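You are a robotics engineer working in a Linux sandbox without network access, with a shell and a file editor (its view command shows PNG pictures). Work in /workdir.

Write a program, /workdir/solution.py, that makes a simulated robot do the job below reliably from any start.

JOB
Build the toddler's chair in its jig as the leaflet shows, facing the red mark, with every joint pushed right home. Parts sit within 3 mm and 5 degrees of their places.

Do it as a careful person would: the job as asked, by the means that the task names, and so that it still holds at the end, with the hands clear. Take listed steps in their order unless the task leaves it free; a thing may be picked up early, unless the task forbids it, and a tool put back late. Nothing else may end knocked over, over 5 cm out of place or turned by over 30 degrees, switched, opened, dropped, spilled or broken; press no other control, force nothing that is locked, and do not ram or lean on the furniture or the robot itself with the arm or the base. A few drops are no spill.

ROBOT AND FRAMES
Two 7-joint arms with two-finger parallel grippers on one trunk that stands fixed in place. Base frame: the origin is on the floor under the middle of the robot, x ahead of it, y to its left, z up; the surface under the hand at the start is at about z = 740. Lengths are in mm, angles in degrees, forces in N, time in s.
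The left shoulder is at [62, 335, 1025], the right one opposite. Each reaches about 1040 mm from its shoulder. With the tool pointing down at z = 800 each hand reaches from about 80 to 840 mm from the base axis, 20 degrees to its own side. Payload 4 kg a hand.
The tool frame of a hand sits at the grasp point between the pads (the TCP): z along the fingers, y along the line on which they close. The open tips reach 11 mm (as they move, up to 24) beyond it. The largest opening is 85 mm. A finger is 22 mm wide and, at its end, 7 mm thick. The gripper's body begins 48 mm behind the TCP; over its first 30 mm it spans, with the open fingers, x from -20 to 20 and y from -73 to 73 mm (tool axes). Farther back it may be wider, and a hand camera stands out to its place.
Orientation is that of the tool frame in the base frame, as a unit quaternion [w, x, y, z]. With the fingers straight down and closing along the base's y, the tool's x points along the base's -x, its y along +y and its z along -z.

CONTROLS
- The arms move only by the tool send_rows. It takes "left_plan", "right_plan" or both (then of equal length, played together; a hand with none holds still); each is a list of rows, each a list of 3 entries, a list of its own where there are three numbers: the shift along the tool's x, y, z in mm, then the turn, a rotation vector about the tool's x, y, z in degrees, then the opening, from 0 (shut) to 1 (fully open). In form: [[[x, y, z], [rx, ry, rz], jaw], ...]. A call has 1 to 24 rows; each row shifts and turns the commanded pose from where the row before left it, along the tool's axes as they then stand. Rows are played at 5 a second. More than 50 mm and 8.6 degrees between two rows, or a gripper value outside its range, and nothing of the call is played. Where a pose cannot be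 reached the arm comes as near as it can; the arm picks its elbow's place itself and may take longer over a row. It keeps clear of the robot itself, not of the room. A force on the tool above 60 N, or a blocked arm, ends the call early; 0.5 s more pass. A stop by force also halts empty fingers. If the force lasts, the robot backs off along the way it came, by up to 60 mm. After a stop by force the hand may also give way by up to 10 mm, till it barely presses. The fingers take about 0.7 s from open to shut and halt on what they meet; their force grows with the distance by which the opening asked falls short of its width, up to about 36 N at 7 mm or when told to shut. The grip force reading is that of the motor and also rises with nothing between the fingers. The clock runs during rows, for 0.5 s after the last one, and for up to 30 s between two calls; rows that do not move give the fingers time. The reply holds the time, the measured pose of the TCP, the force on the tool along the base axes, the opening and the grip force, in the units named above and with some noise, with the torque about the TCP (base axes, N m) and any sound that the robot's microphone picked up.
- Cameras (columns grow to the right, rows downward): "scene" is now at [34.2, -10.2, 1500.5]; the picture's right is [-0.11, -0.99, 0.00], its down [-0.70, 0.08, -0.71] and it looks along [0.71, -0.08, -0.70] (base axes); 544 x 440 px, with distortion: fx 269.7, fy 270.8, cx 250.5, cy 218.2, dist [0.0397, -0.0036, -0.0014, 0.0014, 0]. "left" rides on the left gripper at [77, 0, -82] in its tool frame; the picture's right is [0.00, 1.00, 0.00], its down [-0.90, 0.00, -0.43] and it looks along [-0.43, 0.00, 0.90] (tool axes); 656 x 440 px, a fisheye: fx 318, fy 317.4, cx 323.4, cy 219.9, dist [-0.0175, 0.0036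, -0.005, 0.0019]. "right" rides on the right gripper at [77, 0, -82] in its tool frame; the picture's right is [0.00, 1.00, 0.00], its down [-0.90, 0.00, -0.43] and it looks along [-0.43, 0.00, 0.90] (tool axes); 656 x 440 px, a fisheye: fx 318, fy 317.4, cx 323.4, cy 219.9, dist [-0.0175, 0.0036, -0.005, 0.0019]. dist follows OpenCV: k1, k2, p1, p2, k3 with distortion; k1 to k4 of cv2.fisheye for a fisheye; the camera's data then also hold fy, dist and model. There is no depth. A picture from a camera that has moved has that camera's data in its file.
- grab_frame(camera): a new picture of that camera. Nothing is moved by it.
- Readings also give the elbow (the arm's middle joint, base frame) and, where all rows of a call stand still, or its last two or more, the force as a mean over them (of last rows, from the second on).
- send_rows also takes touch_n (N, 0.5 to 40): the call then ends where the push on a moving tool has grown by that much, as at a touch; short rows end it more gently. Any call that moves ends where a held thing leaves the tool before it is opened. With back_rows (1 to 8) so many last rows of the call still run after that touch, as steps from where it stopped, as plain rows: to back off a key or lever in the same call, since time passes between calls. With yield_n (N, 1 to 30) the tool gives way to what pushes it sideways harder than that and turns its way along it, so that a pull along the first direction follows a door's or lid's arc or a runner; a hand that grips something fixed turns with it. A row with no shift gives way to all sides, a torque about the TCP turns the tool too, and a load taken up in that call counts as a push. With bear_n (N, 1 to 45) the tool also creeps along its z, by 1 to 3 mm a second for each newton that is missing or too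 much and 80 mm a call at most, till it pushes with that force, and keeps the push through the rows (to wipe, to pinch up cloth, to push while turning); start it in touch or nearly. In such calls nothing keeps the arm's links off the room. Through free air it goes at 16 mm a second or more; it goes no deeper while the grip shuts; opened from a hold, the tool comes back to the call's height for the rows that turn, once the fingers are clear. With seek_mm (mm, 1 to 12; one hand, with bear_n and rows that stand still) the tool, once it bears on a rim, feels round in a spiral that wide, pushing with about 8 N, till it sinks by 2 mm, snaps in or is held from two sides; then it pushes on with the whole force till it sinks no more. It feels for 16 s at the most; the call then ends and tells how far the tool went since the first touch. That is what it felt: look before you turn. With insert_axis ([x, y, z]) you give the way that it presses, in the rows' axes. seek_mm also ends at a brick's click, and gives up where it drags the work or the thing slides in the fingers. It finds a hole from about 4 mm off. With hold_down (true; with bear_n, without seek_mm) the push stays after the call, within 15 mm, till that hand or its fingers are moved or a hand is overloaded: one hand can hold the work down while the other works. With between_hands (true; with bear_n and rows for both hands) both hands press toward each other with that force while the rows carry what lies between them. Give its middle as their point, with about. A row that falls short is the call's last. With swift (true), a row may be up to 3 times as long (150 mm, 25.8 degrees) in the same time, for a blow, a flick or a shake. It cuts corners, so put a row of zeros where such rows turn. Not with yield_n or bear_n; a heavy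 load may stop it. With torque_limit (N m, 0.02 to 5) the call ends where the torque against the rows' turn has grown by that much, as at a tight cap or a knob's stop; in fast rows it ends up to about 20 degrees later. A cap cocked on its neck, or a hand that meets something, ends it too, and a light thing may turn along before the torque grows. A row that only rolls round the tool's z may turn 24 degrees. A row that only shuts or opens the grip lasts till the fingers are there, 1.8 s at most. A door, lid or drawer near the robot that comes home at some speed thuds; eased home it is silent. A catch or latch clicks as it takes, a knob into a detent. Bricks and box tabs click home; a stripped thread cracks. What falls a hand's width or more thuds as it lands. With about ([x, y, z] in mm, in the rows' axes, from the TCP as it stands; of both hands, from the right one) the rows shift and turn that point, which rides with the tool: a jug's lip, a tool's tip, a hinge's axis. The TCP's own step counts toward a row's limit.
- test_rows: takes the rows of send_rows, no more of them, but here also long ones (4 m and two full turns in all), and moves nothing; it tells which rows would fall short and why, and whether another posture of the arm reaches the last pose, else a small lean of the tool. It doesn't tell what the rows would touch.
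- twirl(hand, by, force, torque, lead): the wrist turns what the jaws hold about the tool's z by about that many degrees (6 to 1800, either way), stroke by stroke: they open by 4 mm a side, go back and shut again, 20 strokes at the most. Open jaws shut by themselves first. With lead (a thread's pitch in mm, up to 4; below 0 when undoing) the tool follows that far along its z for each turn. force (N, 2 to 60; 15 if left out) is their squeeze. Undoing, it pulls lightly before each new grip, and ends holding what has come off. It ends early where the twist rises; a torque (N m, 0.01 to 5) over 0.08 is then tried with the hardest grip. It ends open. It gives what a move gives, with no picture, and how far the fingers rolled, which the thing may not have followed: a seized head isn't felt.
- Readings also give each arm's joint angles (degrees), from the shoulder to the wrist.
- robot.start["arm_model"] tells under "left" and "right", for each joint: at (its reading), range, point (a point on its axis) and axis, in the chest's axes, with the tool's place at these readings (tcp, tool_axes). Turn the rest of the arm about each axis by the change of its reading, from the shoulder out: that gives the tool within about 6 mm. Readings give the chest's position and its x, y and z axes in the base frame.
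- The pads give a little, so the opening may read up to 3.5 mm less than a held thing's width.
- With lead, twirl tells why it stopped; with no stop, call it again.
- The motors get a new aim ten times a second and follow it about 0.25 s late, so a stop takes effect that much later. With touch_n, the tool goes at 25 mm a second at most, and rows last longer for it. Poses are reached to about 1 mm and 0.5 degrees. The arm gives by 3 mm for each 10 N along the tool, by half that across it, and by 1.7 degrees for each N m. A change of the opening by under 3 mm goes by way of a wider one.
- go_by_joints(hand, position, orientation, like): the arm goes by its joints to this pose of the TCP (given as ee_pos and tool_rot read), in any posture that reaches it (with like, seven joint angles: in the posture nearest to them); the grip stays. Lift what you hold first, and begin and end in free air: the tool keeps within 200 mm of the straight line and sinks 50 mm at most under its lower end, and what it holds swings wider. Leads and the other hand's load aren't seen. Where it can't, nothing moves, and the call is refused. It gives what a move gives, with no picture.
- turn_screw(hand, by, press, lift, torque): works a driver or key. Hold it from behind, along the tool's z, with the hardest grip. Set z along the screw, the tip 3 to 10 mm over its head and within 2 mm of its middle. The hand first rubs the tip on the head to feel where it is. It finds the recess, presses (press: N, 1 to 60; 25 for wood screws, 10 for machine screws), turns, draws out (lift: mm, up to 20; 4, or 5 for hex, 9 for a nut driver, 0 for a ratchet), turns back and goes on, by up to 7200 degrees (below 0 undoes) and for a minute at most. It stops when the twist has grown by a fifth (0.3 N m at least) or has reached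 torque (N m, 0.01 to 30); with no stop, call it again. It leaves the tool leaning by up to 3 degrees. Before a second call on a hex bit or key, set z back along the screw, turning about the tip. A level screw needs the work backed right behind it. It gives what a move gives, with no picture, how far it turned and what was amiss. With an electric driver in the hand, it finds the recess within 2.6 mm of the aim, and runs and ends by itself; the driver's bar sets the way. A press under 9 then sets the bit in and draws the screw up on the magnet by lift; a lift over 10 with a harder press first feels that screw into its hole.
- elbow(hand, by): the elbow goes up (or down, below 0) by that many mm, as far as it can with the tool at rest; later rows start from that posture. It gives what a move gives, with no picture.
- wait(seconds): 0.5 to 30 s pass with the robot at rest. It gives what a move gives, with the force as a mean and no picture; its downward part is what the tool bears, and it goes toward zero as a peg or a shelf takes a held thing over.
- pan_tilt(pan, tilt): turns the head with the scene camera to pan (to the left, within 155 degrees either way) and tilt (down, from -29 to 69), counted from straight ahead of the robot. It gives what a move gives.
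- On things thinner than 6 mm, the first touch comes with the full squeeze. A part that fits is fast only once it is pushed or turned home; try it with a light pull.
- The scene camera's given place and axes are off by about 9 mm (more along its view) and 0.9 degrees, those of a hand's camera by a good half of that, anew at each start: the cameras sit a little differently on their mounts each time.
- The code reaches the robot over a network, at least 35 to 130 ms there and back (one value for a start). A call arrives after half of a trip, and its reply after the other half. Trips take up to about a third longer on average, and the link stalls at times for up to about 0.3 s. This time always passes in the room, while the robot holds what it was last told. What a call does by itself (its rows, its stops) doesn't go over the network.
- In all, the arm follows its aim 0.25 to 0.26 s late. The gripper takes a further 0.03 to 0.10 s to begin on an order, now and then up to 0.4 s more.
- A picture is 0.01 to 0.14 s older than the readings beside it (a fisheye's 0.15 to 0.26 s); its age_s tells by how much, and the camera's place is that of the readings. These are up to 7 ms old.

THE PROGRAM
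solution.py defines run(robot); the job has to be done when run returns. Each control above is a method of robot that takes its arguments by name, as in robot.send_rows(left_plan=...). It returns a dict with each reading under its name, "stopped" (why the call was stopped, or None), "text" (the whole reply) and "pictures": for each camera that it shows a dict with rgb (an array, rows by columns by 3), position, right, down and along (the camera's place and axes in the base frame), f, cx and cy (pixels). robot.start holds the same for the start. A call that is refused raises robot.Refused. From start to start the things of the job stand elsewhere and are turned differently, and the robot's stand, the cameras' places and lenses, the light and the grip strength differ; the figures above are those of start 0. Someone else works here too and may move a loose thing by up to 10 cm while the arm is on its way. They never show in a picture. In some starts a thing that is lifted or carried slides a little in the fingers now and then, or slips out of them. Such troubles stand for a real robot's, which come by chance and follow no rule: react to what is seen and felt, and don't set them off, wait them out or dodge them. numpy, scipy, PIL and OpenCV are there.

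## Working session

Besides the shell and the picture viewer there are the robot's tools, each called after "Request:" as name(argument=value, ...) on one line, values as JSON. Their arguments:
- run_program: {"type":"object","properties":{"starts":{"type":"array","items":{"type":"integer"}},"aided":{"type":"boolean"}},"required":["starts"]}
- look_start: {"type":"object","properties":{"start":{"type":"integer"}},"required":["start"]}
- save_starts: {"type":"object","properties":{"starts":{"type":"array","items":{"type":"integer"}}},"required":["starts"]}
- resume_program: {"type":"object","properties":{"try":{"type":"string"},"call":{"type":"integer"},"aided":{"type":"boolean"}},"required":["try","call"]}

Start 0 reads:
time_s: 0.0
left_ee_pos: [452.0, 84.1, 1068.5]
left_tool_rot: [0.0, 0.0, 1.0, 0.0]
left_ft_force: [-0.7, 0.4, 0.8]
left_torque: [-0.01, 0.02, 0.01]
left_opening: 85.1
left_gripper_force: 0.1
left_joint angles: [17.9, 22.7, -21.9, 75.6, 8.3, 83.3, 140.9]
left_elbow: [216.3, 288.2, 1417.1]
right_ee_pos: [463.3, -422.5, 1018.0]
right_tool_rot: [0.0, 0.0, 1.0, 0.001]
right_ft_force: [-0.1, 0.8, 0.7]
right_torque: [0.01, -0.02, -0.02]
right_opening: 85.3
right_gripper_force: 0.0
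right_joint angles: [25.7, 20.9, 54.2, 94.2, -17.6, 74.0, -148.3]
right_elbow: [204.2, -269.6, 1415.8]
chest position: [-0.2, -0.1, 1024.8]
chest axes: [[1.0, -0.0002, 0.0], [0.0002, 1.0, 0.0], [0.0, 0.0, 1.0]]
head pan, tilt: [-6.4, 44.6]
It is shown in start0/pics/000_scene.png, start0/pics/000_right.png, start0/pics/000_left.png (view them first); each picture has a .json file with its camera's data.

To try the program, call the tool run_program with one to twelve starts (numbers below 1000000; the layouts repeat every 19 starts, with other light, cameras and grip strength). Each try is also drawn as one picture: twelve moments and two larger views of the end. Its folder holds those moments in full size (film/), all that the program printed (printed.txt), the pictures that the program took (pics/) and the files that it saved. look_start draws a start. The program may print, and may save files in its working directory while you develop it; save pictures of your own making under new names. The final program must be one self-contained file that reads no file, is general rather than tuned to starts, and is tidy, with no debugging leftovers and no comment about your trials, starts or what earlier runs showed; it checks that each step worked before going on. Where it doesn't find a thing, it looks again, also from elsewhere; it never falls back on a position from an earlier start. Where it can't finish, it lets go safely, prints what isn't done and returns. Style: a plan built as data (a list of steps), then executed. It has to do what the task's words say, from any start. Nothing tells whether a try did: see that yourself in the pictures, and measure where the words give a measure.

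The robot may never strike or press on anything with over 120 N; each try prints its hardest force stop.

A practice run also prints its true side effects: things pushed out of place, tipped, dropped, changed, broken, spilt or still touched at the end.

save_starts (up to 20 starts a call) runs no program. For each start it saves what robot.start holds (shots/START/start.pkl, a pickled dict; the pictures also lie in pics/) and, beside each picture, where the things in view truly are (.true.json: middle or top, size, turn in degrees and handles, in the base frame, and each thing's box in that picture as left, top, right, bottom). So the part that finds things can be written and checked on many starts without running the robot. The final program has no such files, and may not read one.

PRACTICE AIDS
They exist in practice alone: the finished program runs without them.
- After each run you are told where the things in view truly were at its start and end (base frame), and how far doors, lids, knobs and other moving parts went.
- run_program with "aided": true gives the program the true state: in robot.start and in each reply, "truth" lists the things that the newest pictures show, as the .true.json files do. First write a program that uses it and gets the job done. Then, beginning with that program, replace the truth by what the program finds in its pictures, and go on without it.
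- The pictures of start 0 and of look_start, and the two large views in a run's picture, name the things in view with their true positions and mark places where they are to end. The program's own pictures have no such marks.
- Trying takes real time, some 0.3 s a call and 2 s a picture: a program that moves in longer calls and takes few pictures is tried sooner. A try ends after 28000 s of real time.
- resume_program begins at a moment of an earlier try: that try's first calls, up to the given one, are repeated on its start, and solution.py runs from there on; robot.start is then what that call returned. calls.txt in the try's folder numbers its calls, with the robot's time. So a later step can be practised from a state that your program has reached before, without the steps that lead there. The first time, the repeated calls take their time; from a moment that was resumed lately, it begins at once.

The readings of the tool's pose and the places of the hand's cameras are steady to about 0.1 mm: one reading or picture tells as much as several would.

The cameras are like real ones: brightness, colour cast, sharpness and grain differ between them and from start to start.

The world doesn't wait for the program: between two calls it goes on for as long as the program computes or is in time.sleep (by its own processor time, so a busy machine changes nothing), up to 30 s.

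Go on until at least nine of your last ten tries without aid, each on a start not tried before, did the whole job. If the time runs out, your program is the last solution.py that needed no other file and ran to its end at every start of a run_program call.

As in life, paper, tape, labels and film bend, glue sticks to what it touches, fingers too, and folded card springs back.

```bash
cd /workdir; ls -laR . | head -50; cat start0/pics/*.json; nproc; free -g; python3 -c "import cv2, scipy, numpy; print(cv2.__version__, scipy.__version__, numpy.__version__)"
```

```text
.:
total 16
drwxr-xr-x  4 agent agent 4096 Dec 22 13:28 .
drwxr-xr-x 22 root  root  4096 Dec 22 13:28 ..
drwxr-xr-x  2 agent agent 4096 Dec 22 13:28 pics
drwxr-xr-x  3 agent agent 4096 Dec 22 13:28 start0

./pics:
total 8
drwxr-xr-x 2 agent agent 4096 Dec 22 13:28 .
drwxr-xr-x 4 agent agent 4096 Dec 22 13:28 ..

./start0:
total 12
drwxr-xr-x 3 agent agent 4096 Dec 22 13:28 .
drwxr-xr-x 4 agent agent 4096 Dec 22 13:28 ..
drwxr-xr-x 2 agent agent 4096 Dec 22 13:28 pics

./start0/pics:
total 1152
drwxr-xr-x 2 agent agent   4096 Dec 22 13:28 .
drwxr-xr-x 3 agent agent   4096 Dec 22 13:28 ..
-rw-r--r-- 1 agent agent    269 Jan  1  1970 000_left.json
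-rw-r--r-- 1 agent agent 399344 Jan  1  1970 000_left.png
-rw-r--r-- 1 agent agent    270 Jan  1  1970 000_right.json
-rw-r--r-- 1 agent agent 412206 Jan  1  1970 000_right.png
-rw-r--r-- 1 agent agent    275 Jan  1  1970 000_scene.json
-rw-r--r-- 1 agent agent 342526 Jan  1  1970 000_scene.png
{"position": [375.4, 85.2, 1150.2], "right": [0.0011, 1.0, 0.0002], "down": [0.9028, -0.0011, 0.4301], "along": [0.4301, -0.0003, -0.9028], "f": 318.0, "cx": 323.4, "cy": 219.9, "fy": 317.4, "dist": [-0.0175, 0.0036, -0.005, 0.0019], "model": "fisheye", "age_s": 0.228}{"position": [385.8, -422.3, 1099.2], "right": [0.0013, 1.0, 0.0021], "down": [0.9028, -0.0021, 0.4301], "along": [0.4301, 0.0013, -0.9028], "f": 318.0, "cx": 323.4, "cy": 219.9, "fy": 317.4, "dist": [-0.0175, 0.0036, -0.005, 0.0019], "model": "fisheye", "age_s": 0.233}{"position": [34.2, -10.2, 1500.5], "right": [-0.1119, -0.9937, 0.0], "down": [-0.6974, 0.0785, -0.7123], "along": [0.7079, -0.0797, -0.7018], "f": 269.7, "cx": 250.5, "cy": 218.2, "fy": 270.8, "dist": [0.0397, -0.0036, -0.0014, 0.0014, 0], "model": "radial", "age_s": 0.023}2
               total        used        free      shared  buff/cache   available
Mem:               3           0           3           0           0           3
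Swap:              0           0           0
4.12.0 1.16.1 2.3.5
```

View /workdir/start0/pics/000_scene.png

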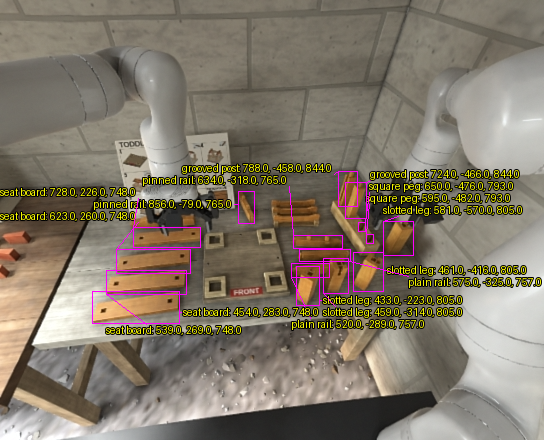

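View /workdir/start0/pics/000_right.png

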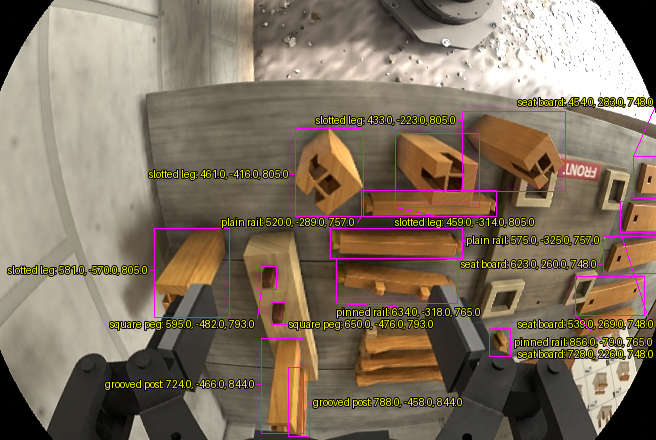

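View /workdir/start0/pics/000_left.png

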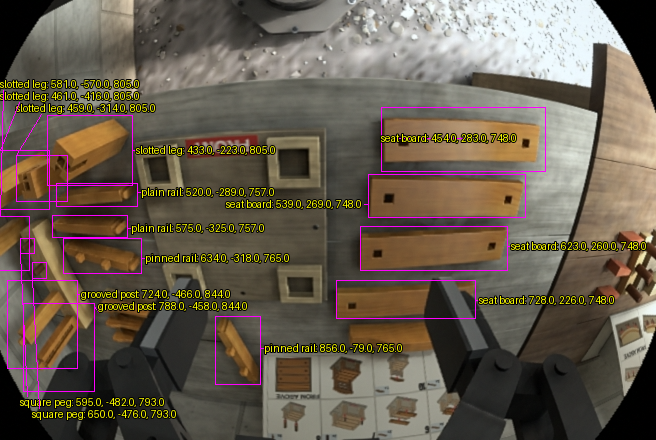

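Request:
save_starts(starts=[0,1,2,3,4,5,6,7,8,9,10,11,12,13,14,15,16,17,18,19])

```text
shots/0: start.pkl, pics/000_scene.true.json, pics/000_right.true.json, pics/000_left.true.json
shots/1: start.pkl, pics/000_scene.true.json, pics/000_right.true.json, pics/000_left.true.json
shots/2: start.pkl, pics/000_scene.true.json, pics/000_right.true.json, pics/000_left.true.json
shots/3: start.pkl, pics/000_scene.true.json, pics/000_right.true.json, pics/000_left.true.json
shots/4: start.pkl, pics/000_scene.true.json, pics/000_right.true.json, pics/000_left.true.json
shots/5: start.pkl, pics/000_scene.true.json, pics/000_right.true.json, pics/000_left.true.json
shots/6: start.pkl, pics/000_scene.true.json, pics/000_right.true.json, pics/000_left.true.json
shots/7: start.pkl, pics/000_scene.true.json, pics/000_right.true.json, pics/000_left.true.json
shots/8: start.pkl, pics/000_scene.true.json, pics/000_right.true.json, pics/000_left.true.json
shots/9: start.pkl, pics/000_scene.true.json, pics/000_right.true.json, pics/000_left.true.json
shots/10: start.pkl, pics/000_scene.true.json, pics/000_right.true.json, pics/000_left.true.json
shots/11: start.pkl, pics/000_scene.true.json, pics/000_right.true.json, pics/000_left.true.json
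shots/12: start.pkl, pics/000_scene.true.json, pics/000_right.true.json, pics/000_left.true.json
shots/13: start.pkl, pics/000_scene.true.json, pics/000_right.true.json, pics/000_left.true.json
shots/14: start.pkl, pics/000_scene.true.json, pics/000_right.true.json, pics/000_left.true.json
shots/15: start.pkl, pics/000_scene.true.json, pics/000_right.true.json, pics/000_left.true.json
shots/16: start.pkl, pics/000_scene.true.json, pics/000_right.true.json, pics/000_left.true.json
shots/17: start.pkl, pics/000_scene.true.json, pics/000_right.true.json, pics/000_left.true.json
shots/18: start.pkl, pics/000_scene.true.json, pics/000_right.true.json, pics/000_left.true.json
shots/19: start.pkl, pics/000_scene.true.json, pics/000_right.true.json, pics/000_left.true.json
```

```bash
cd /workdir; ls -la shots/0 shots/0/pics; cat shots/0/pics/000_scene.true.json; echo; python3 -c "
import pickle
s=pickle.load(open('shots/0/start.pkl','rb'))
for k,v in s.items():
    if k=='pictures':
        for c,p in v.items(): print(c,{a:(b if a!='rgb' else b.shape) for a,b in p.items()})
    else: print(k,':',v)
"
```

```text
shots/0:
total 2412
drwxr-xr-x  3 agent agent    4096 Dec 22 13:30 .
drwxr-xr-x 22 agent agent    4096 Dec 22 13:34 ..
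drwxr-xr-x  2 agent agent    4096 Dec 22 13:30 pics
-rw-r--r--  1 agent agent 2454942 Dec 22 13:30 start.pkl

shots/0/pics:
total 1124
drwxr-xr-x 2 agent agent   4096 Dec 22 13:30 .
drwxr-xr-x 3 agent agent   4096 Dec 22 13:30 ..
-rw-r--r-- 1 agent agent    269 Jan  1  1970 000_left.json
-rw-r--r-- 1 agent agent 386477 Jan  1  1970 000_left.png
-rw-r--r-- 1 agent agent   2748 Jan  1  1970 000_left.true.json
-rw-r--r-- 1 agent agent    270 Jan  1  1970 000_right.json
-rw-r--r-- 1 agent agent 398816 Jan  1  1970 000_right.png
-rw-r--r-- 1 agent agent   2765 Jan  1  1970 000_right.true.json
-rw-r--r-- 1 agent agent    275 Jan  1  1970 000_scene.json
-rw-r--r-- 1 agent agent 327354 Jan  1  1970 000_scene.png
-rw-r--r-- 1 agent agent   2764 Jan  1  1970 000_scene.true.json
{"time_s": 0.0, "things": [{"name": "slotted leg", "centre": [433.0, -223.0, 805.0], "size": [38.0, 38.0, 130.0], "yaw": -44.0, "tilt": 0, "foot_top_z": [740.0, 870.0], "box": [296, 266, 319, 305]}, {"name": "slotted leg", "centre": [459.0, -314.0, 805.0], "size": [38.0, 38.0, 130.0], "yaw": 180.0, "tilt": 0, "foot_top_z": [740.0, 870.0], "box": [323, 258, 348, 293]}, {"name": "slotted leg", "centre": [461.0, -416.0, 805.0], "size": [38.0, 38.0, 130.0], "yaw": -139.0, "tilt": 0, "foot_top_z": [740.0, 870.0], "box": [353, 252, 383, 291]}, {"name": "slotted leg", "centre": [581.0, -570.0, 805.0], "size": [38.0, 38.0, 130.0], "yaw": -89.0, "tilt": 0, "foot_top_z": [740.0, 870.0], "box": [383, 221, 413, 255]}, {"name": "plain rail", "centre": [520.0, -289.0, 757.0], "size": [170.0, 18.0, 34.0], "yaw": 91.0, "tilt": 0, "foot_top_z": [740.0, 774.0], "box": [291, 263, 329, 277]}, {"name": "plain rail", "centre": [575.0, -325.0, 757.0], "size": [170.0, 18.0, 34.0], "yaw": -93.0, "tilt": 0, "foot_top_z": [740.0, 774.0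], "box": [299, 249, 350, 261]}, {"name": "pinned rail", "centre": [856.0, -79.0, 765.0], "size": [170.0, 18.0, 50.0], "yaw": 13.0, "tilt": 0, "foot_top_z": [740.0, 790.0], "box": [238, 191, 254, 223]}, {"name": "pinned rail", "centre": [634.0, -318.0, 765.0], "size": [170.0, 18.0, 50.0], "yaw": -100.0, "tilt": 0, "foot_top_z": [740.0, 790.0], "box": [293, 235, 342, 248]}, {"name": "seat board", "centre": [454.0, 283.0, 748.0], "size": [240.0, 56.0, 16.0], "yaw": -87.0, "tilt": 0, "foot_top_z": [740.0, 756.0], "box": [92, 291, 179, 323]}, {"name": "seat board", "centre": [539.0, 269.0, 748.0], "size": [240.0, 56.0, 16.0], "yaw": -90.0, "tilt": 0, "foot_top_z": [740.0, 756.0], "box": [106, 270, 186, 294]}, {"name": "seat board", "centre": [623.0, 260.0, 748.0], "size": [240.0, 56.0, 16.0], "yaw": -88.0, "tilt": 0, "foot_top_z": [740.0, 756.0], "box": [116, 249, 190, 273]}, {"name": "seat board", "centre": [728.0, 226.0, 748.0], "size": [240.0, 56.0, 16.0], "yaw": -90.0, "tilt": 0, "foot_top_z": [740.0, 756.0], "box": [133, 227, 200, 247]}, {"name": "square peg", "centre": [595.0, -482.0, 793.0], "size": [12.0, 12.0, 54.0], "yaw": -83.0, "tilt": 0, "foot_top_z": [766.0, 820.0], "box": [366, 234, 373, 243]}, {"name": "square peg", "centre": [650.0, -476.0, 793.0], "size": [12.0, 12.0, 54.0], "yaw": -83.0, "tilt": 0, "foot_top_z": [766.0, 820.0], "box": [358, 222, 365, 231]}, {"name": "grooved post", "centre": [724.0, -466.0, 844.0], "size": [28.0, 28.0, 197.0], "yaw": -83.0, "tilt": 0, "foot_top_z": [746.0, 943.0], "box": [345, 182, 366, 218]}, {"name": "grooved post", "centre": [788.0, -458.0, 844.0], "size": [28.0, 28.0, 197.0], "yaw": 97.0, "tilt": 0, "foot_top_z": [746.0, 943.0], "box": [338, 171, 357, 206]}]}
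stopped : None
text : time_s: 0.0
left_ee_pos: [452.0, 84.1, 1068.5]
left_tool_rot: [0.0, 0.0, 1.0, 0.0]
left_ft_force: [-0.7, 0.4, 0.8]
left_torque: [-0.01, 0.02, 0.01]
left_opening: 85.1
left_gripper_force: 0.1
left_joint angles: [17.9, 22.7, -21.9, 75.6, 8.3, 83.3, 140.9]
left_elbow: [216.3, 288.2, 1417.1]
right_ee_pos: [463.3, -422.5, 1018.0]
right_tool_rot: [0.0, 0.0, 1.0, 0.001]
right_ft_force: [-0.1, 0.8, 0.7]
right_torque: [0.01, -0.02, -0.02]
right_opening: 85.3
right_gripper_force: 0.0
right_joint angles: [25.7, 20.9, 54.2, 94.2, -17.6, 74.0, -148.3]
right_elbow: [204.2, -269.6, 1415.8]
chest position: [-0.2, -0.1, 1024.8]
chest axes: [[1.0, -0.0002, 0.0], [0.0002, 1.0, 0.0], [0.0, 0.0, 1.0]]
head pan, tilt: [-6.4, 44.6]
time_s : 0.0
left_ee_pos : [452.0, 84.1, 1068.5]
left_tool_rot : [0.0, 0.0, 1.0, 0.0]
left_ft_force : [-0.7, 0.4, 0.8]
left_torque : [-0.01, 0.02, 0.01]
left_opening : 85.1
left_gripper_force : 0.1
left_joint angles : [17.9, 22.7, -21.9, 75.6, 8.3, 83.3, 140.9]
left_elbow : [216.3, 288.2, 1417.1]
right_ee_pos : [463.3, -422.5, 1018.0]
right_tool_rot : [0.0, 0.0, 1.0, 0.001]
right_ft_force : [-0.1, 0.8, 0.7]
right_torque : [0.01, -0.02, -0.02]
right_opening : 85.3
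right_gripper_force : 0.0
right_joint angles : [25.7, 20.9, 54.2, 94.2, -17.6, 74.0, -148.3]
right_elbow : [204.2, -269.6, 1415.8]
chest position : [-0.2, -0.1, 1024.8]
chest axes : [[1.0, -0.0002, 0.0], [0.0002, 1.0, 0.0], [0.0, 0.0, 1.0]]
head pan, tilt : [-6.4, 44.6]
scene {'position': array([  34.2,  -10.2, 1500.5]), 'right': array([-0.1119, -0.9937,  0.    ]), 'down': array([-0.6974,  0.0785, -0.7123]), 'along': array([ 0.7079, -0.0797, -0.7018]), 'f': 269.7, 'cx': 250.5, 'cy': 218.2, 'fy': 270.8, 'dist': array([ 0.0397, -0.0036, -0.0014,  0.0014,  0.    ]), 'model': 'radial', 'age_s': 0.023, 'rgb': (440, 544, 3)}
right {'position': array([ 385.8, -422.3, 1099.2]), 'right': array([0.0013, 1.    , 0.0021]), 'down': array([ 0.9028, -0.0021,  0.4301]), 'along': array([ 0.4301,  0.0013, -0.9028]), 'f': 318.0, 'cx': 323.4, 'cy': 219.9, 'fy': 317.4, 'dist': array([-0.0175,  0.0036, -0.005 ,  0.0019]), 'model': 'fisheye', 'age_s': 0.233, 'rgb': (440, 656, 3)}
left {'position': array([ 375.4,   85.2, 1150.2]), 'right': array([1.1e-03, 1.0e+00, 2.0e-04]), 'down': array([ 0.9028, -0.0011,  0.4301]), 'along': array([ 4.301e-01, -3.000e-04, -9.028e-01]), 'f': 318.0, 'cx': 323.4, 'cy': 219.9, 'fy': 317.4, 'dist': array([-0.0175,  0.0036, -0.005 ,  0.0019]), 'model': 'fisheye', 'age_s': 0.228, 'rgb': (440, 656, 3)}
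arm_model : {'left': {'at': [17.86, 22.67, -21.86, 75.6, 8.31, 83.29, 140.86], 'range': [[-175.0, 175.0], [-126.0, 126.0], [-175.0, 175.0], [2.0, 145.0], [-175.0, 175.0], [-117.0, 117.0], [-175.0, 175.0]], 'point': [[60.0, 330.0, -128.4], [61.6, 335.1, 0.0], [140.8, 316.3, 194.1], [214.0, 286.5, 389.2], [370.7, 150.8, 365.7], [452.1, 84.3, 353.3], [452.0, 84.1, 185.9]], 'axis': [[0.0, 0.0, -1.0], [0.3067, 0.9518, 0.0], [0.3668, -0.1182, 0.9228], [0.6117, 0.778, -0.1435], [0.7701, -0.6271, -0.1169], [0.6314, 0.7755, 0.0001], [0.0001, 0.0001, -1.0]], 'slides': [False, False, False, False, False, False, False], 'tcp': [452.1, 84.2, 43.8], 'tool_axes': [[-1.0, 0.0002, -0.0001], [0.0002, 1.0, 0.0001], [0.0001, 0.0001, -1.0]]}, 'right': {'at': [25.66, 20.91, 54.21, 94.16, -17.65, 74.03, -148.33], 'range': [[-175.0, 175.0], [-126.0, 126.0], [-175.0, 175.0], [2.0, 145.0], [-175.0, 175.0], [-117.0, 117.0], [-175.0, 175.0]], 'point': [[60.0, -330.0, -128.4], [62.3, -334.8, 0.0], [132.8, -308.1, 196.5], [203.2, -270.1, 391.2], [376.4, -369.8, 331.8], [463.2, -423.1, 302.6], [463.3, -422.6, 135.2]], 'axis': [[0.0, 0.0, 1.0], [-0.433, 0.9014, 0.0], [-0.3217, -0.1545, -0.9342], [0.4298, 0.8553, -0.2895], [-0.8181, 0.5046, 0.276], [0.5254, 0.8508, 0.002], [-0.0003, -0.0022, 1.0]], 'slides': [False, False, False, False, False, False, False], 'tcp': [463.4, -422.3, -6.9], 'tool_axes': [[-1.0, 0.0004, -0.0003], [0.0004, 1.0, 0.0022], [0.0003, 0.0022, -1.0]]}}
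```

```bash
cd /workdir; mkdir -p tmp; python3 -c "
from PIL import Image
for k in range(0,20,6):
    W=Image.new('RGB',(544*3,440*2))
    for i in range(6):
        if k+i<20: W.paste(Image.open(f'shots/{k+i}/pics/000_scene.png'),(544*(i%3),440*(i//3)))
    W.save(f'tmp/sc{k}.png')
"
```

```text
(no output)
```

View /workdir/tmp/sc0.png

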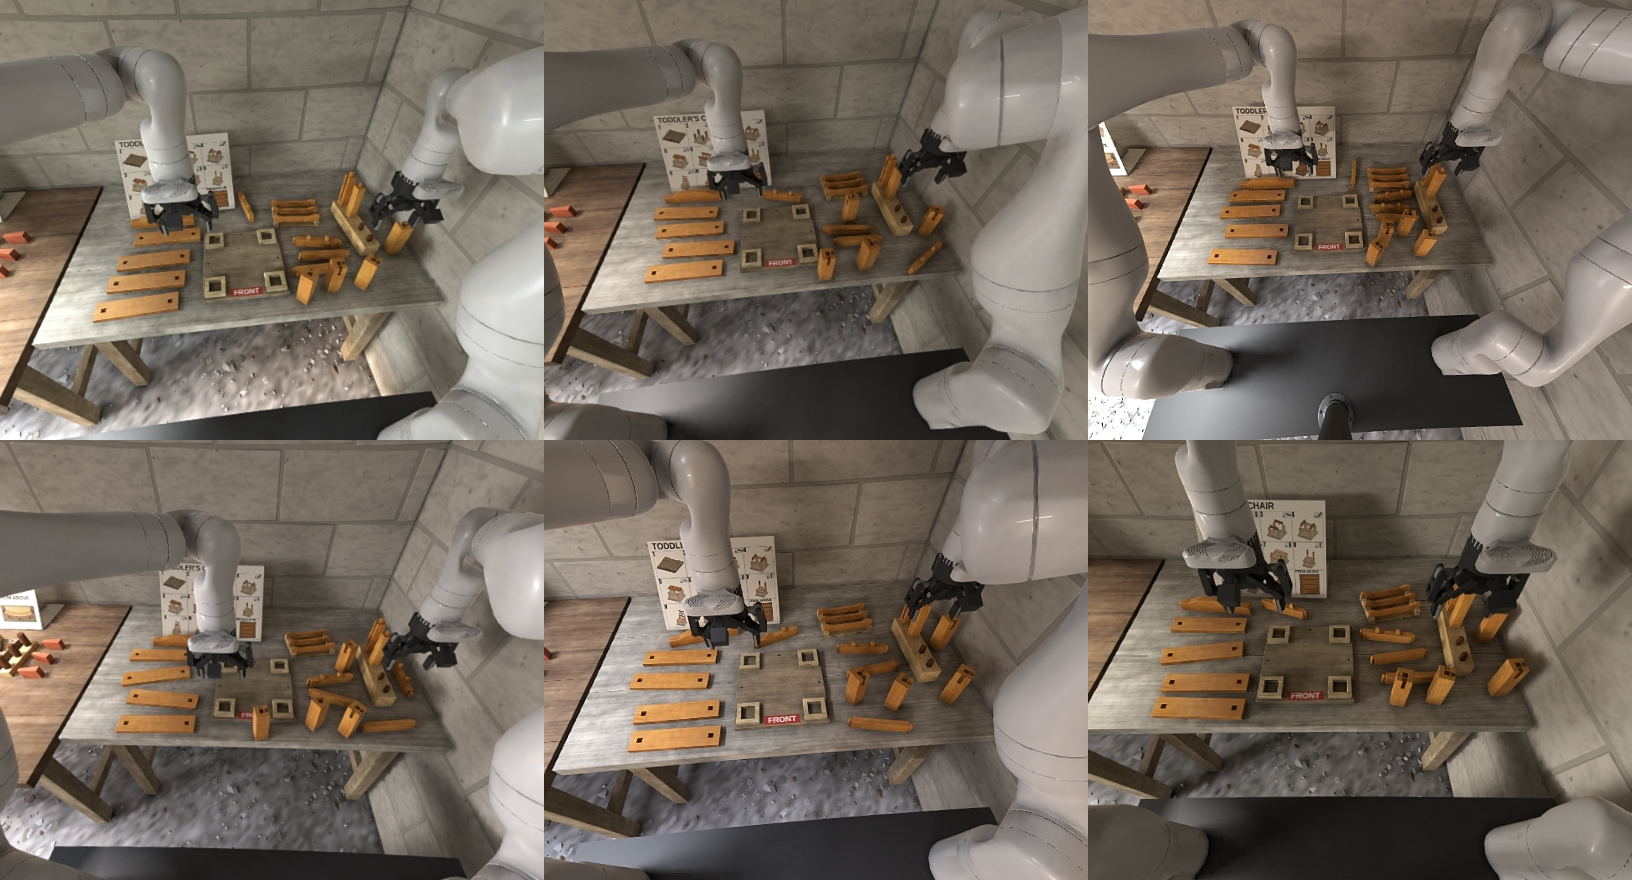

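View /workdir/tmp/sc6.png

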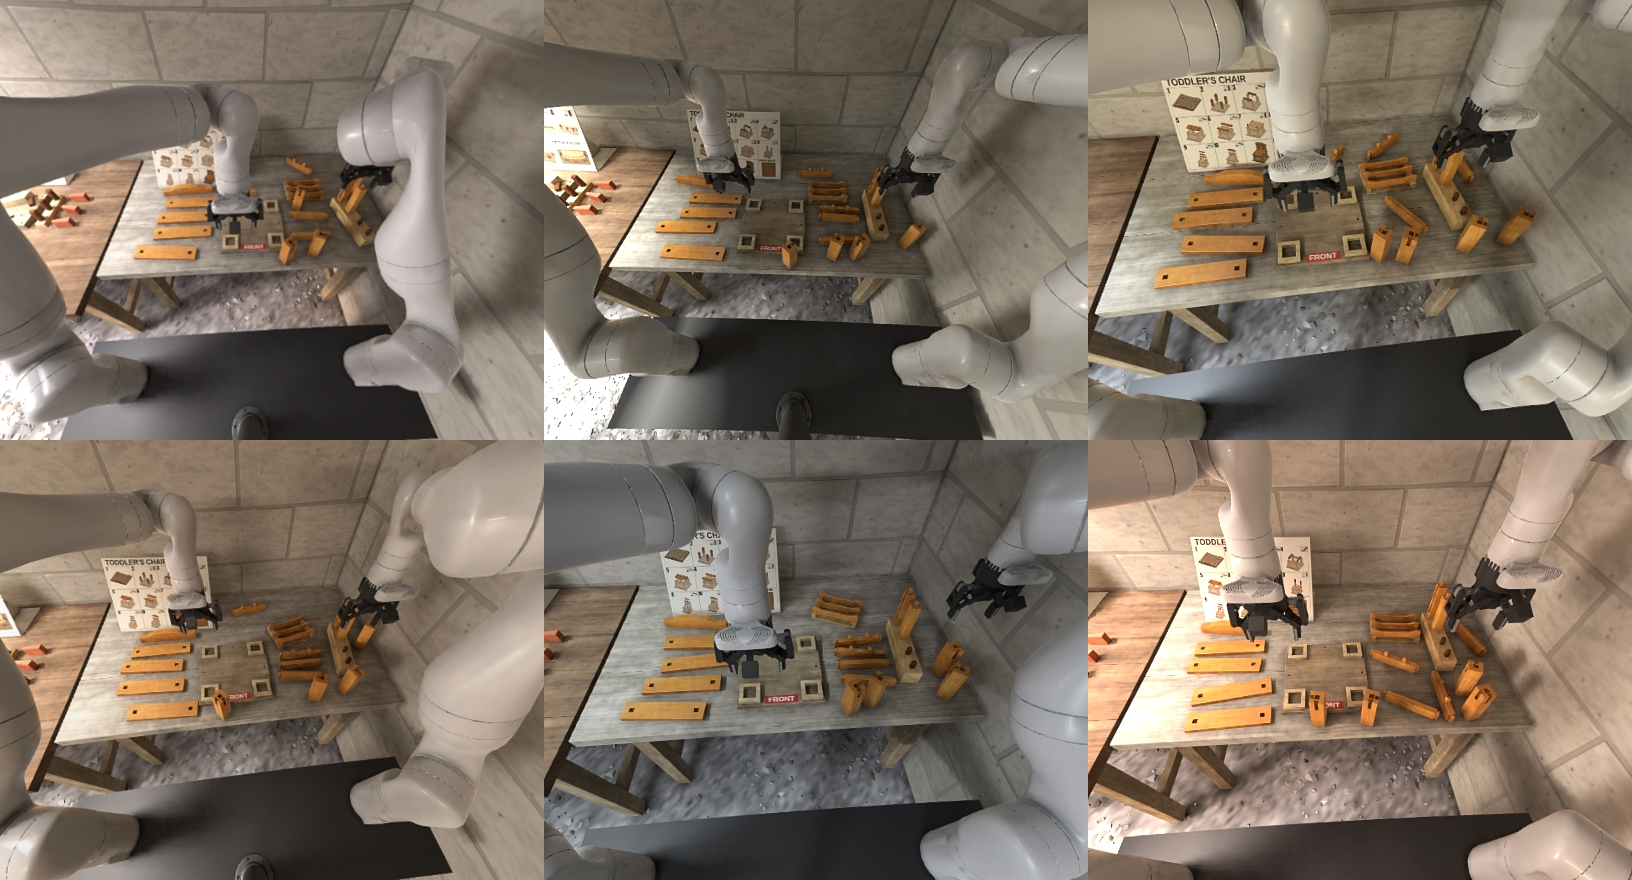

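View /workdir/tmp/sc12.png

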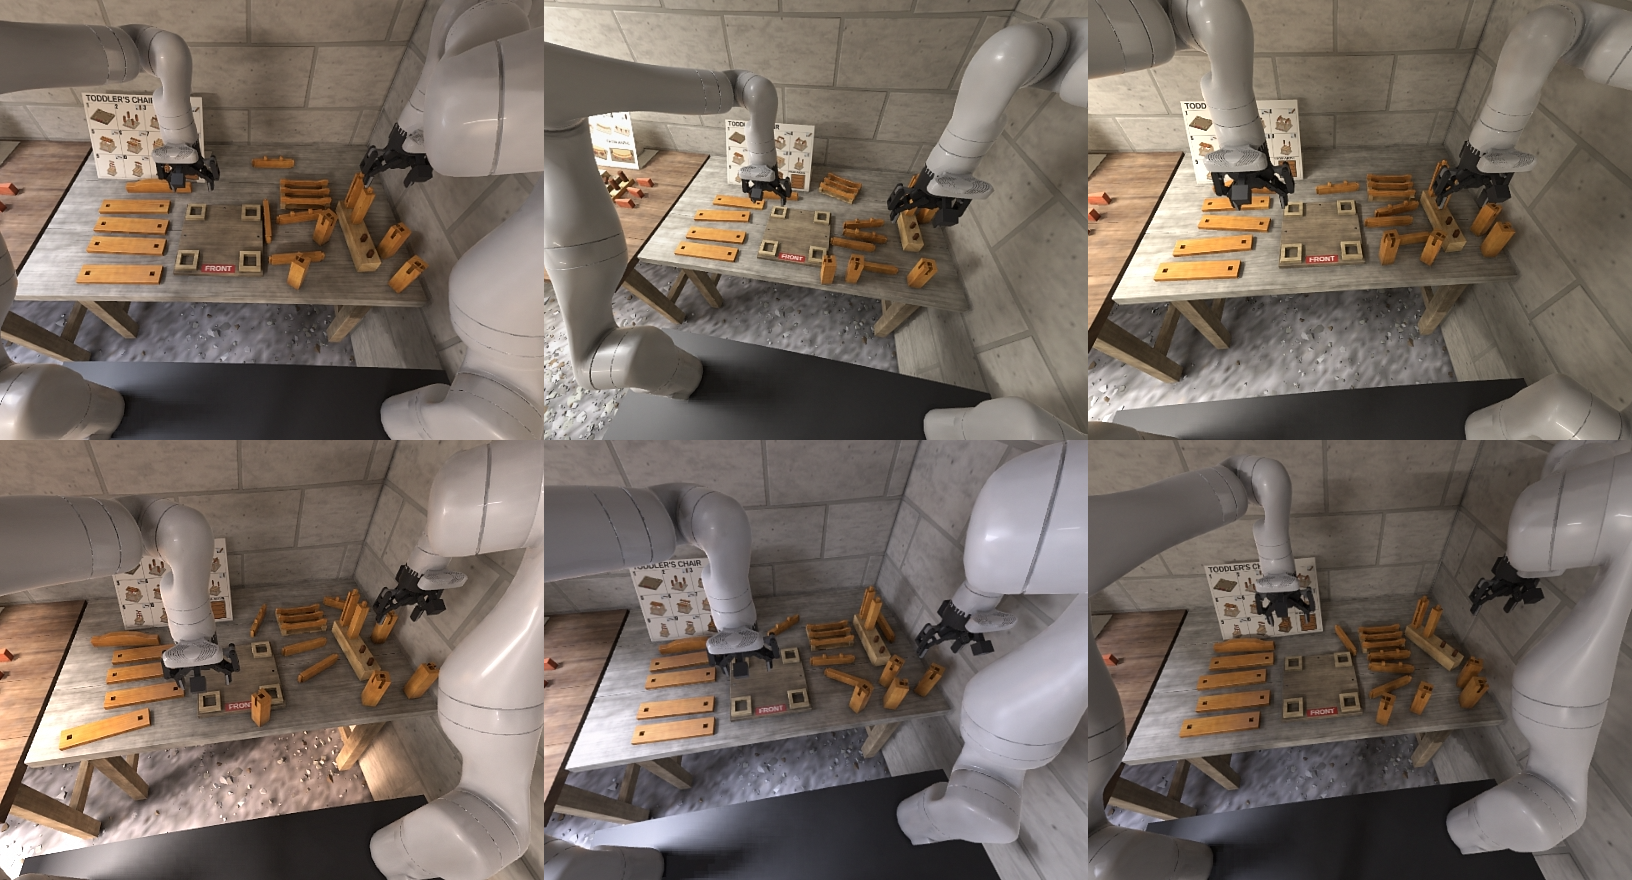

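```bash
cd /workdir; python3 -c "
import json,glob,collections,pickle
allv=collections.defaultdict(list)
for s in range(20):
    seen={}
    for f in glob.glob(f'shots/{s}/pics/*.true.json'):
        d=json.load(open(f))
        for k in d:
            if k not in('time_s','things'): print(k,d[k])
        for t in d['things']:
            seen[(t['name'],tuple(t.get('centre',t.get('top',[]))))]=t
    for t in seen.values(): allv[t['name']].append((s,t))
    st=pickle.load(open(f'shots/{s}/start.pkl','rb'))
    print(s,len(seen),st['left_ee_pos'],st['right_ee_pos'],st['chest position'],st['head pan, tilt'],[(c,p['rgb'].shape[:2],p['f'],p['model']) for c,p in st['pictures'].items()])
import numpy as np
for n,v in allv.items():
    c=np.array([t['centre'] for s,t in v]); print(n,len(v),c.min(0),c.max(0),set(tuple(t['size']) for s,t in v), set(k for s,t in v for k in t))
"
```

```text
0 16 [452.0, 84.1, 1068.5] [463.3, -422.5, 1018.0] [-0.2, -0.1, 1024.8] [-6.4, 44.6] [('scene', (440, 544), 269.7, 'radial'), ('right', (440, 656), 318.0, 'fisheye'), ('left', (440, 656), 318.0, 'fisheye')]
1 16 [535.0, 95.9, 1011.5] [504.2, -386.8, 1040.8] [0.1, 0.1, 1024.8] [-6.2, 49.3] [('scene', (440, 544), 249.7, 'radial'), ('right', (440, 656), 318.0, 'fisheye'), ('left', (440, 656), 318.0, 'fisheye')]
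2 16 [533.9, 100.9, 1023.4] [479.4, -323.6, 1058.1] [0.0, 0.0, 1024.8] [-2.2, 53.8] [('scene', (440, 544), 221.3, 'radial'), ('right', (440, 656), 318.0, 'fisheye'), ('left', (440, 656), 318.0, 'fisheye')]
3 16 [452.0, 83.8, 1026.7] [503.0, -374.4, 1017.2] [0.1, -0.0, 1024.7] [0.9, 45.3] [('scene', (440, 544), 267.7, 'radial'), ('right', (440, 656), 318.0, 'fisheye'), ('left', (440, 656), 318.0, 'fisheye')]
4 16 [450.9, 90.9, 1045.3] [500.4, -357.9, 1040.1] [0.1, -0.1, 1024.9] [-4.8, 51.7] [('scene', (440, 544), 281.1, 'radial'), ('right', (440, 656), 318.0, 'fisheye'), ('left', (440, 656), 318.0, 'fisheye')]
5 16 [428.9, 166.1, 1081.2] [408.0, -212.3, 1084.3] [0.0, -0.2, 1024.6] [0.2, 54.1] [('scene', (440, 544), 291.0, 'radial'), ('right', (440, 656), 318.0, 'fisheye'), ('left', (440, 656), 318.0, 'fisheye')]
6 16 [375.9, 15.6, 1026.0] [528.7, -396.1, 1010.4] [-0.0, -0.1, 1024.8] [-3.9, 50.8] [('scene', (440, 544), 210.2, 'radial'), ('right', (440, 656), 318.0, 'fisheye'), ('left', (440, 656), 318.0, 'fisheye')]
7 16 [499.1, 214.9, 988.9] [458.6, -291.3, 1037.3] [-0.1, 0.1, 1024.7] [1.2, 54.0] [('scene', (440, 544), 210.3, 'radial'), ('right', (440, 656), 318.0, 'fisheye'), ('left', (440, 656), 318.0, 'fisheye')]
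8 16 [375.6, 22.7, 1055.7] [444.5, -312.6, 1054.2] [-0.2, 0.2, 1024.8] [-6.1, 55.1] [('scene', (440, 544), 287.3, 'radial'), ('right', (440, 656), 318.0, 'fisheye'), ('left', (440, 656), 318.0, 'fisheye')]
9 16 [534.5, 97.3, 991.3] [470.7, -375.5, 1016.2] [-0.1, 0.1, 1024.7] [-7.0, 53.1] [('scene', (440, 544), 221.6, 'radial'), ('right', (440, 656), 318.0, 'fisheye'), ('left', (440, 656), 318.0, 'fisheye')]
10 16 [373.7, 44.0, 1040.4] [523.5, -481.0, 1011.4] [-0.3, 0.0, 1024.9] [-3.9, 50.8] [('scene', (440, 544), 275.9, 'radial'), ('right', (440, 656), 318.0, 'fisheye'), ('left', (440, 656), 318.0, 'fisheye')]
11 16 [447.6, 105.3, 1074.6] [444.0, -313.4, 1087.2] [-0.1, -0.1, 1024.7] [-3.8, 49.7] [('scene', (440, 544), 272.7, 'radial'), ('right', (440, 656), 318.0, 'fisheye'), ('left', (440, 656), 318.0, 'fisheye')]
12 16 [519.4, 159.8, 993.8] [493.4, -311.0, 1042.8] [0.1, -0.1, 1024.8] [0.9, 52.1] [('scene', (440, 544), 275.2, 'radial'), ('right', (440, 656), 318.0, 'fisheye'), ('left', (440, 656), 318.0, 'fisheye')]
13 16 [511.1, 184.4, 997.2] [412.6, -202.9, 1088.0] [-0.2, 0.1, 1024.9] [9.7, 48.5] [('scene', (440, 544), 221.7, 'radial'), ('right', (440, 656), 318.0, 'fisheye'), ('left', (440, 656), 318.0, 'fisheye')]
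14 16 [442.9, 122.9, 1082.1] [445.5, -311.3, 1058.5] [-0.0, -0.1, 1024.8] [-3.6, 49.0] [('scene', (440, 544), 274.7, 'radial'), ('right', (440, 656), 318.0, 'fisheye'), ('left', (440, 656), 318.0, 'fisheye')]
15 16 [374.7, 34.8, 1019.3] [516.2, -463.8, 1007.7] [0.1, 0.0, 1024.9] [-6.9, 50.3] [('scene', (440, 544), 276.0, 'radial'), ('right', (440, 656), 318.0, 'fisheye'), ('left', (440, 656), 318.0, 'fisheye')]
16 16 [373.9, 39.2, 1045.6] [382.0, -443.7, 1009.7] [0.1, 0.1, 1024.8] [-8.0, 51.3] [('scene', (440, 544), 243.9, 'radial'), ('right', (440, 656), 318.0, 'fisheye'), ('left', (440, 656), 318.0, 'fisheye')]
17 16 [538.6, 72.4, 1053.3] [501.7, -475.5, 1068.6] [-0.1, 0.2, 1024.8] [-6.0, 50.5] [('scene', (440, 544), 246.4, 'radial'), ('right', (440, 656), 318.0, 'fisheye'), ('left', (440, 656), 318.0, 'fisheye')]
18 16 [538.7, 72.1, 1088.8] [519.0, -440.2, 988.8] [0.0, 0.1, 1024.7] [1.2, 52.6] [('scene', (440, 544), 240.1, 'radial'), ('right', (440, 656), 318.0, 'fisheye'), ('left', (440, 656), 318.0, 'fisheye')]
19 16 [373.6, 44.7, 1058.2] [541.0, -410.4, 1009.0] [0.2, -0.1, 1024.7] [-6.9, 49.9] [('scene', (440, 544), 291.6, 'radial'), ('right', (440, 656), 318.0, 'fisheye'), ('left', (440, 656), 318.0, 'fisheye')]
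slotted leg 80 [ 359. -584.  805.] [749.  54. 805.] {(38.0, 38.0, 130.0)} {'box', 'foot_top_z', 'tilt', 'centre', 'name', 'yaw', 'size'}
plain rail 40 [ 376. -520.  757.] [793. -45. 757.] {(170.0, 18.0, 34.0)} {'box', 'foot_top_z', 'tilt', 'centre', 'name', 'yaw', 'size'}
pinned rail 40 [ 432. -530.  765.] [971. 197. 765.] {(170.0, 18.0, 50.0)} {'box', 'foot_top_z', 'tilt', 'centre', 'name', 'yaw', 'size'}
seat board 80 [382. 226. 748.] [785. 469. 748.] {(240.0, 56.0, 16.0)} {'box', 'foot_top_z', 'tilt', 'centre', 'name', 'yaw', 'size'}
square peg 40 [ 444. -506.  793.] [ 666. -330.  793.] {(12.0, 12.0, 54.0)} {'box', 'foot_top_z', 'tilt', 'centre', 'name', 'yaw', 'size'}
grooved post 40 [ 574. -475.  844.] [ 806. -321.  844.] {(28.0, 28.0, 197.0)} {'box', 'foot_top_z', 'tilt', 'centre', 'name', 'yaw', 'size'}
```

```bash
cd /workdir; mkdir -p dev; cat > dev/base0.py <<'EOF'
import numpy as np, cv2, pickle
from scipy.spatial.transform import Rotation as Rot

def quat2R(q):
    return Rot.from_quat([q[1], q[2], q[3], q[0]]).as_matrix()
def R2quat(R):
    q = Rot.from_matrix(R).as_quat()
    return [float(q[3]), float(q[0]), float(q[1]), float(q[2])]
def Rz(a): return Rot.from_euler('z', a, degrees=True).as_matrix()
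def Ry(a): return Rot.from_euler('y', a, degrees=True).as_matrix()
def Rx(a): return Rot.from_euler('x', a, degrees=True).as_matrix()
DOWN = np.diag([-1., 1., -1.])

def rays(p, uv):
    K = np.array([[p['f'],0,p['cx']],[0,p['fy'],p['cy']],[0,0,1.]])
    uv = np.asarray(uv, float).reshape(-1,1,2)
    if p['model']=='fisheye': n = cv2.fisheye.undistortPoints(uv,K,np.array(p['dist'],float))
    else: n = cv2.undistortPoints(uv,K,np.array(p['dist'],float))
    n = n.reshape(-1,2)
    return n[:,:1]*np.array(p['right'])+n[:,1:]*np.array(p['down'])+np.array(p['along'])
def onz(p, uv, z):
    r = rays(p, uv); o = np.array(p['position'])
    return o + r*((z-o[2])/r[:,2:])

class Bot:
    def __init__(s, robot):
        s.r = robot; s.last = robot.start
        s.jaw = {'left':1.0,'right':1.0}
    def pose(s, h):
        return np.array(s.last[h+'_ee_pos'],float), quat2R(s.last[h+'_tool_rot'])
    def move(s, h, p, R, jaw=None, step=45, **kw):
        if jaw is not None: s.jaw[h]=jaw
        p0,R0 = s.pose(h); p=np.array(p,float)
        rv = Rot.from_matrix(R0.T@R).as_rotvec()
        n = int(max(1,np.ceil(np.linalg.norm(p-p0)/step),np.ceil(np.degrees(np.linalg.norm(rv))/8)))
        rows=[];Rc=R0
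        for i in range(n):
            rows.append([(Rc.T@(p-p0)/n).tolist(),np.degrees(rv/n).tolist(),s.jaw[h]])
            Rc=Rc@Rot.from_rotvec(rv/n).as_matrix()
        for i in range(0,n,24):
            s.last=s.r.send_rows(**{h+'_plan':rows[i:i+24]},**kw)
            if s.last['stopped']: print('STOP',s.last['stopped']); break
        return s.last
EOF
python3 -c "
exec(open('dev/base0.py').read())
s=pickle.load(open('shots/0/start.pkl','rb'));p=s['pictures']['scene']
print(onz(p,[[130,222],[233,209],[205,298],[288,292],[277,228],[205,232],[35,345],[440,298],[105,183],[345,168],[295,212]],740))
"
```

```text
[[ 832.9053603   377.391036    740.        ]
 [ 863.4274181   -30.27681811  740.        ]
 [ 469.70354024   82.14434941  740.        ]
 [ 461.32752808 -176.63463137  740.        ]
 [ 736.27755357 -192.51721337  740.        ]
 [ 746.39349388   84.47231964  740.        ]
 [ 386.6913589   530.67318825  740.        ]
 [ 393.99764896 -629.6798154   740.        ]
 [1101.94031623  539.37608536  740.        ]
 [1096.12594815 -595.6505485   740.        ]
 [ 816.70863818 -282.14958905  740.        ]]
```

```bash
cd /workdir; cat dev/base0.py > solution.py; cat >> solution.py <<'EOF'
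def campose(c, R):
    return np.array(c,float) - R@np.array([77,0,-82.]), R
def run(robot):
    b=Bot(robot)
    def snap(h):
        r=robot.grab_frame(camera=h)
        for t in r.get('truth',[]):
            if t['name'] not in ('slotted leg','plain rail','pinned rail','seat board','square peg','grooved post'): print(t)
    print([k for k in robot.start], [a for a in dir(robot) if not a.startswith('_')])
    R=Ry(-45)@DOWN
    r=b.move('left',*campose([580,175,1040],R)); print(r['text']); print(r.keys(), r['pictures'].keys())
    snap('left')
    for z in (1060,960):
        for y in (290,175,60):
            b.move('left',*campose([720 if z>1000 else 700,y,z],R)); snap('left')
    b.move('left',[700,300,900],DOWN); snap('left')
    b.move('left',[450,450,1050],DOWN)
    b.move('right',[600,-60,950],DOWN); snap('right')
    b.move('right',[760,-280,880],DOWN); snap('right')
    b.move('right',[580,-310,920],DOWN); snap('right')
    b.move('right',[480,-314,910],DOWN); snap('right')
    b.move('right',[600,-470,980],DOWN); snap('right')
    b.move('right',[760,-460,990],DOWN); snap('right')
    b.move('right',[400,-400,1050],DOWN)
    snap('scene')
EOF
```

```text
(no output)
```

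Request:
run_program(starts=[0], aided=true)

```text
start 0: the program ran to its end; ended at 39 s after 31 calls; force stops 0; side effects: none; picture: runs/002_start0/film.png
truly, at the start (base frame, mm): slotted leg middle [433.0, -223.0, 805.0], turned -44.0 degrees; slotted leg middle [459.0, -314.0, 805.0], turned 180.0 degrees; slotted leg middle [461.0, -416.0, 805.0], turned -139.0 degrees; slotted leg middle [581.0, -570.0, 805.0], turned -89.0 degrees; plain rail middle [520.0, -289.0, 757.0], turned 91.0 degrees; plain rail middle [575.0, -325.0, 757.0], turned -93.0 degrees; pinned rail middle [856.0, -79.0, 765.0], turned 13.0 degrees; pinned rail middle [634.0, -318.0, 765.0], turned -100.0 degrees; seat board middle [454.0, 283.0, 748.0], turned -87.0 degrees; seat board middle [539.0, 269.0, 748.0], turned -90.0 degrees; seat board middle [623.0, 260.0, 748.0], turned -88.0 degrees; seat board middle [728.0, 226.0, 748.0], turned -90.0 degrees; square peg middle [595.0, -482.0, 793.0], turned -83.0 degrees; square peg middle [650.0, -476.0, 793.0], turned -83.0 degrees; grooved post middle [724.0, -466.0, 844.0], turned -83.0 degrees; grooved post middle [788.0, -458.0, 844.0], turned 97.0 degrees
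truly, at the end (base frame, mm): slotted leg middle [433.0, -223.0, 805.0], turned -44.0 degrees; slotted leg middle [459.0, -314.0, 805.0], turned 180.0 degrees; slotted leg middle [461.0, -416.0, 805.0], turned -139.0 degrees; slotted leg middle [581.0, -570.0, 805.0], turned -89.0 degrees; plain rail middle [520.0, -289.0, 757.0], turned 91.0 degrees; plain rail middle [575.0, -325.0, 757.0], turned -93.0 degrees; pinned rail middle [856.0, -79.0, 765.0], turned 13.0 degrees; pinned rail middle [634.0, -318.0, 765.0], turned -100.0 degrees; seat board middle [454.0, 283.0, 748.0], turned -87.0 degrees; seat board middle [539.0, 269.0, 748.0], turned -90.0 degrees; seat board middle [623.0, 260.0, 748.0], turned -88.0 degrees; seat board middle [728.0, 226.0, 748.0], turned -90.0 degrees; square peg middle [595.0, -482.0, 793.0], turned -83.0 degrees; square peg middle [650.0, -476.0, 793.0], turned -83.0 degrees; grooved post middle [724.0, -466.0, 844.0], turned -83.0 degrees; grooved post middle [788.0, -458.0, 844.0], turned 97.0 degrees
['stopped', 'text', 'time_s', 'left_ee_pos', 'left_tool_rot', 'left_ft_force', 'left_torque', 'left_opening', 'left_gripper_force', 'left_joint angles', 'left_elbow', 'right_ee_pos', 'right_tool_rot', 'right_ft_force', 'right_torque', 'right_opening', 'right_gripper_force', 'right_joint angles', 'right_elbow', 'chest position', 'chest axes', 'head pan, tilt', 'truth', 'pictures', 'arm_model'] ['Refused', 'start']
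time_s: 2.0
left_ee_pos: [693.0, 171.6, 1035.7]
left_tool_rot: [0.38, 0.001, 0.925, 0.001]
left_ft_force: [-0.6, 1.0, 0.3]
left_torque: [-0.03, 0.0, -0.01]
left_opening: 85.1
left_gripper_force: 0.0
left_joint angles: [17.5, 24.1, -4.5, 95.2, 43.9, 24.2, 124.4]
left_elbow: [225.6, 283.5, 1408.2]
right_ee_pos: [463.3, -422.4, 1018.1]
right_tool_rot: [0.0, 0.0, 1.0, 0.001]
right_ft_force: [-0.2, -0.2, 0.2]
right_torque: [0.01, -0.02, -0.01]
right_opening: 85.3
right_gripper_force: 0.1
right_joint angles: [25.7, 20.9, 54.2, 94.2, -17.6, 74.0, -148.3]
right_elbow: [204.2, -269.6, 1415.8]
left joints allow a turn about the tool's z of: [60.0, -360.0]
chest position: [-0.2, 0.0, 1024.8]
chest axes: [[1.0, 0.0, 0.0], [0.0, 1.0, -0.0001], [0.0, 0.0001, 1.0]]
head pan, tilt: [-6.4, 44.6]
dict_keys(['stopped', 'text', 'time_s', 'left_ee_pos', 'left_tool_rot', 'left_ft_force', 'left_torque', 'left_opening', 'left_gripper_force', 'left_joint angles', 'left_elbow', 'right_ee_pos', 'right_tool_rot', 'right_ft_force', 'right_torque', 'right_opening', 'right_gripper_force', 'right_joint angles', 'right_elbow', "left joints allow a turn about the tool's z of", 'chest position', 'chest axes', 'head pan, tilt', 'truth', 'pictures']) dict_keys([])
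```

```bash
cd /workdir; ls -R runs/002_start0 | head -80; cat runs/002_start0/calls.txt | head
```

```text
runs/002_start0:
calls.txt
film
film.png
pics
printed.txt
solution.py

runs/002_start0/film:
00_0s.png
01_6s.png
02_6s.png
03_11s.png
04_16s.png
05_21s.png
06_21s.png
07_27s.png
08_34s.png
09_39s.png
10_39s.png
11_39s.png

runs/002_start0/pics:
000_left.json
000_left.png
000_right.json
000_right.png
000_scene.json
000_scene.png
002_left.json
002_left.png
004_left.json
004_left.png
007_left.json
007_left.png
009_left.json
009_left.png
011_left.json
011_left.png
014_left.json
014_left.png
016_left.json
016_left.png
018_left.json
018_left.png
023_right.json
023_right.png
025_right.json
025_right.png
028_right.json
028_right.png
030_right.json
030_right.png
032_right.json
032_right.png
035_right.json
035_right.png
037_scene.json
037_scene.png
1 2.0 s send_rows
2 2.1 s grab_frame
3 3.8 s send_rows
4 3.9 s grab_frame
5 5.9 s send_rows
6 6.1 s grab_frame
7 7.7 s send_rows
8 7.8 s grab_frame
9 9.7 s send_rows
10 9.8 s grab_frame
```

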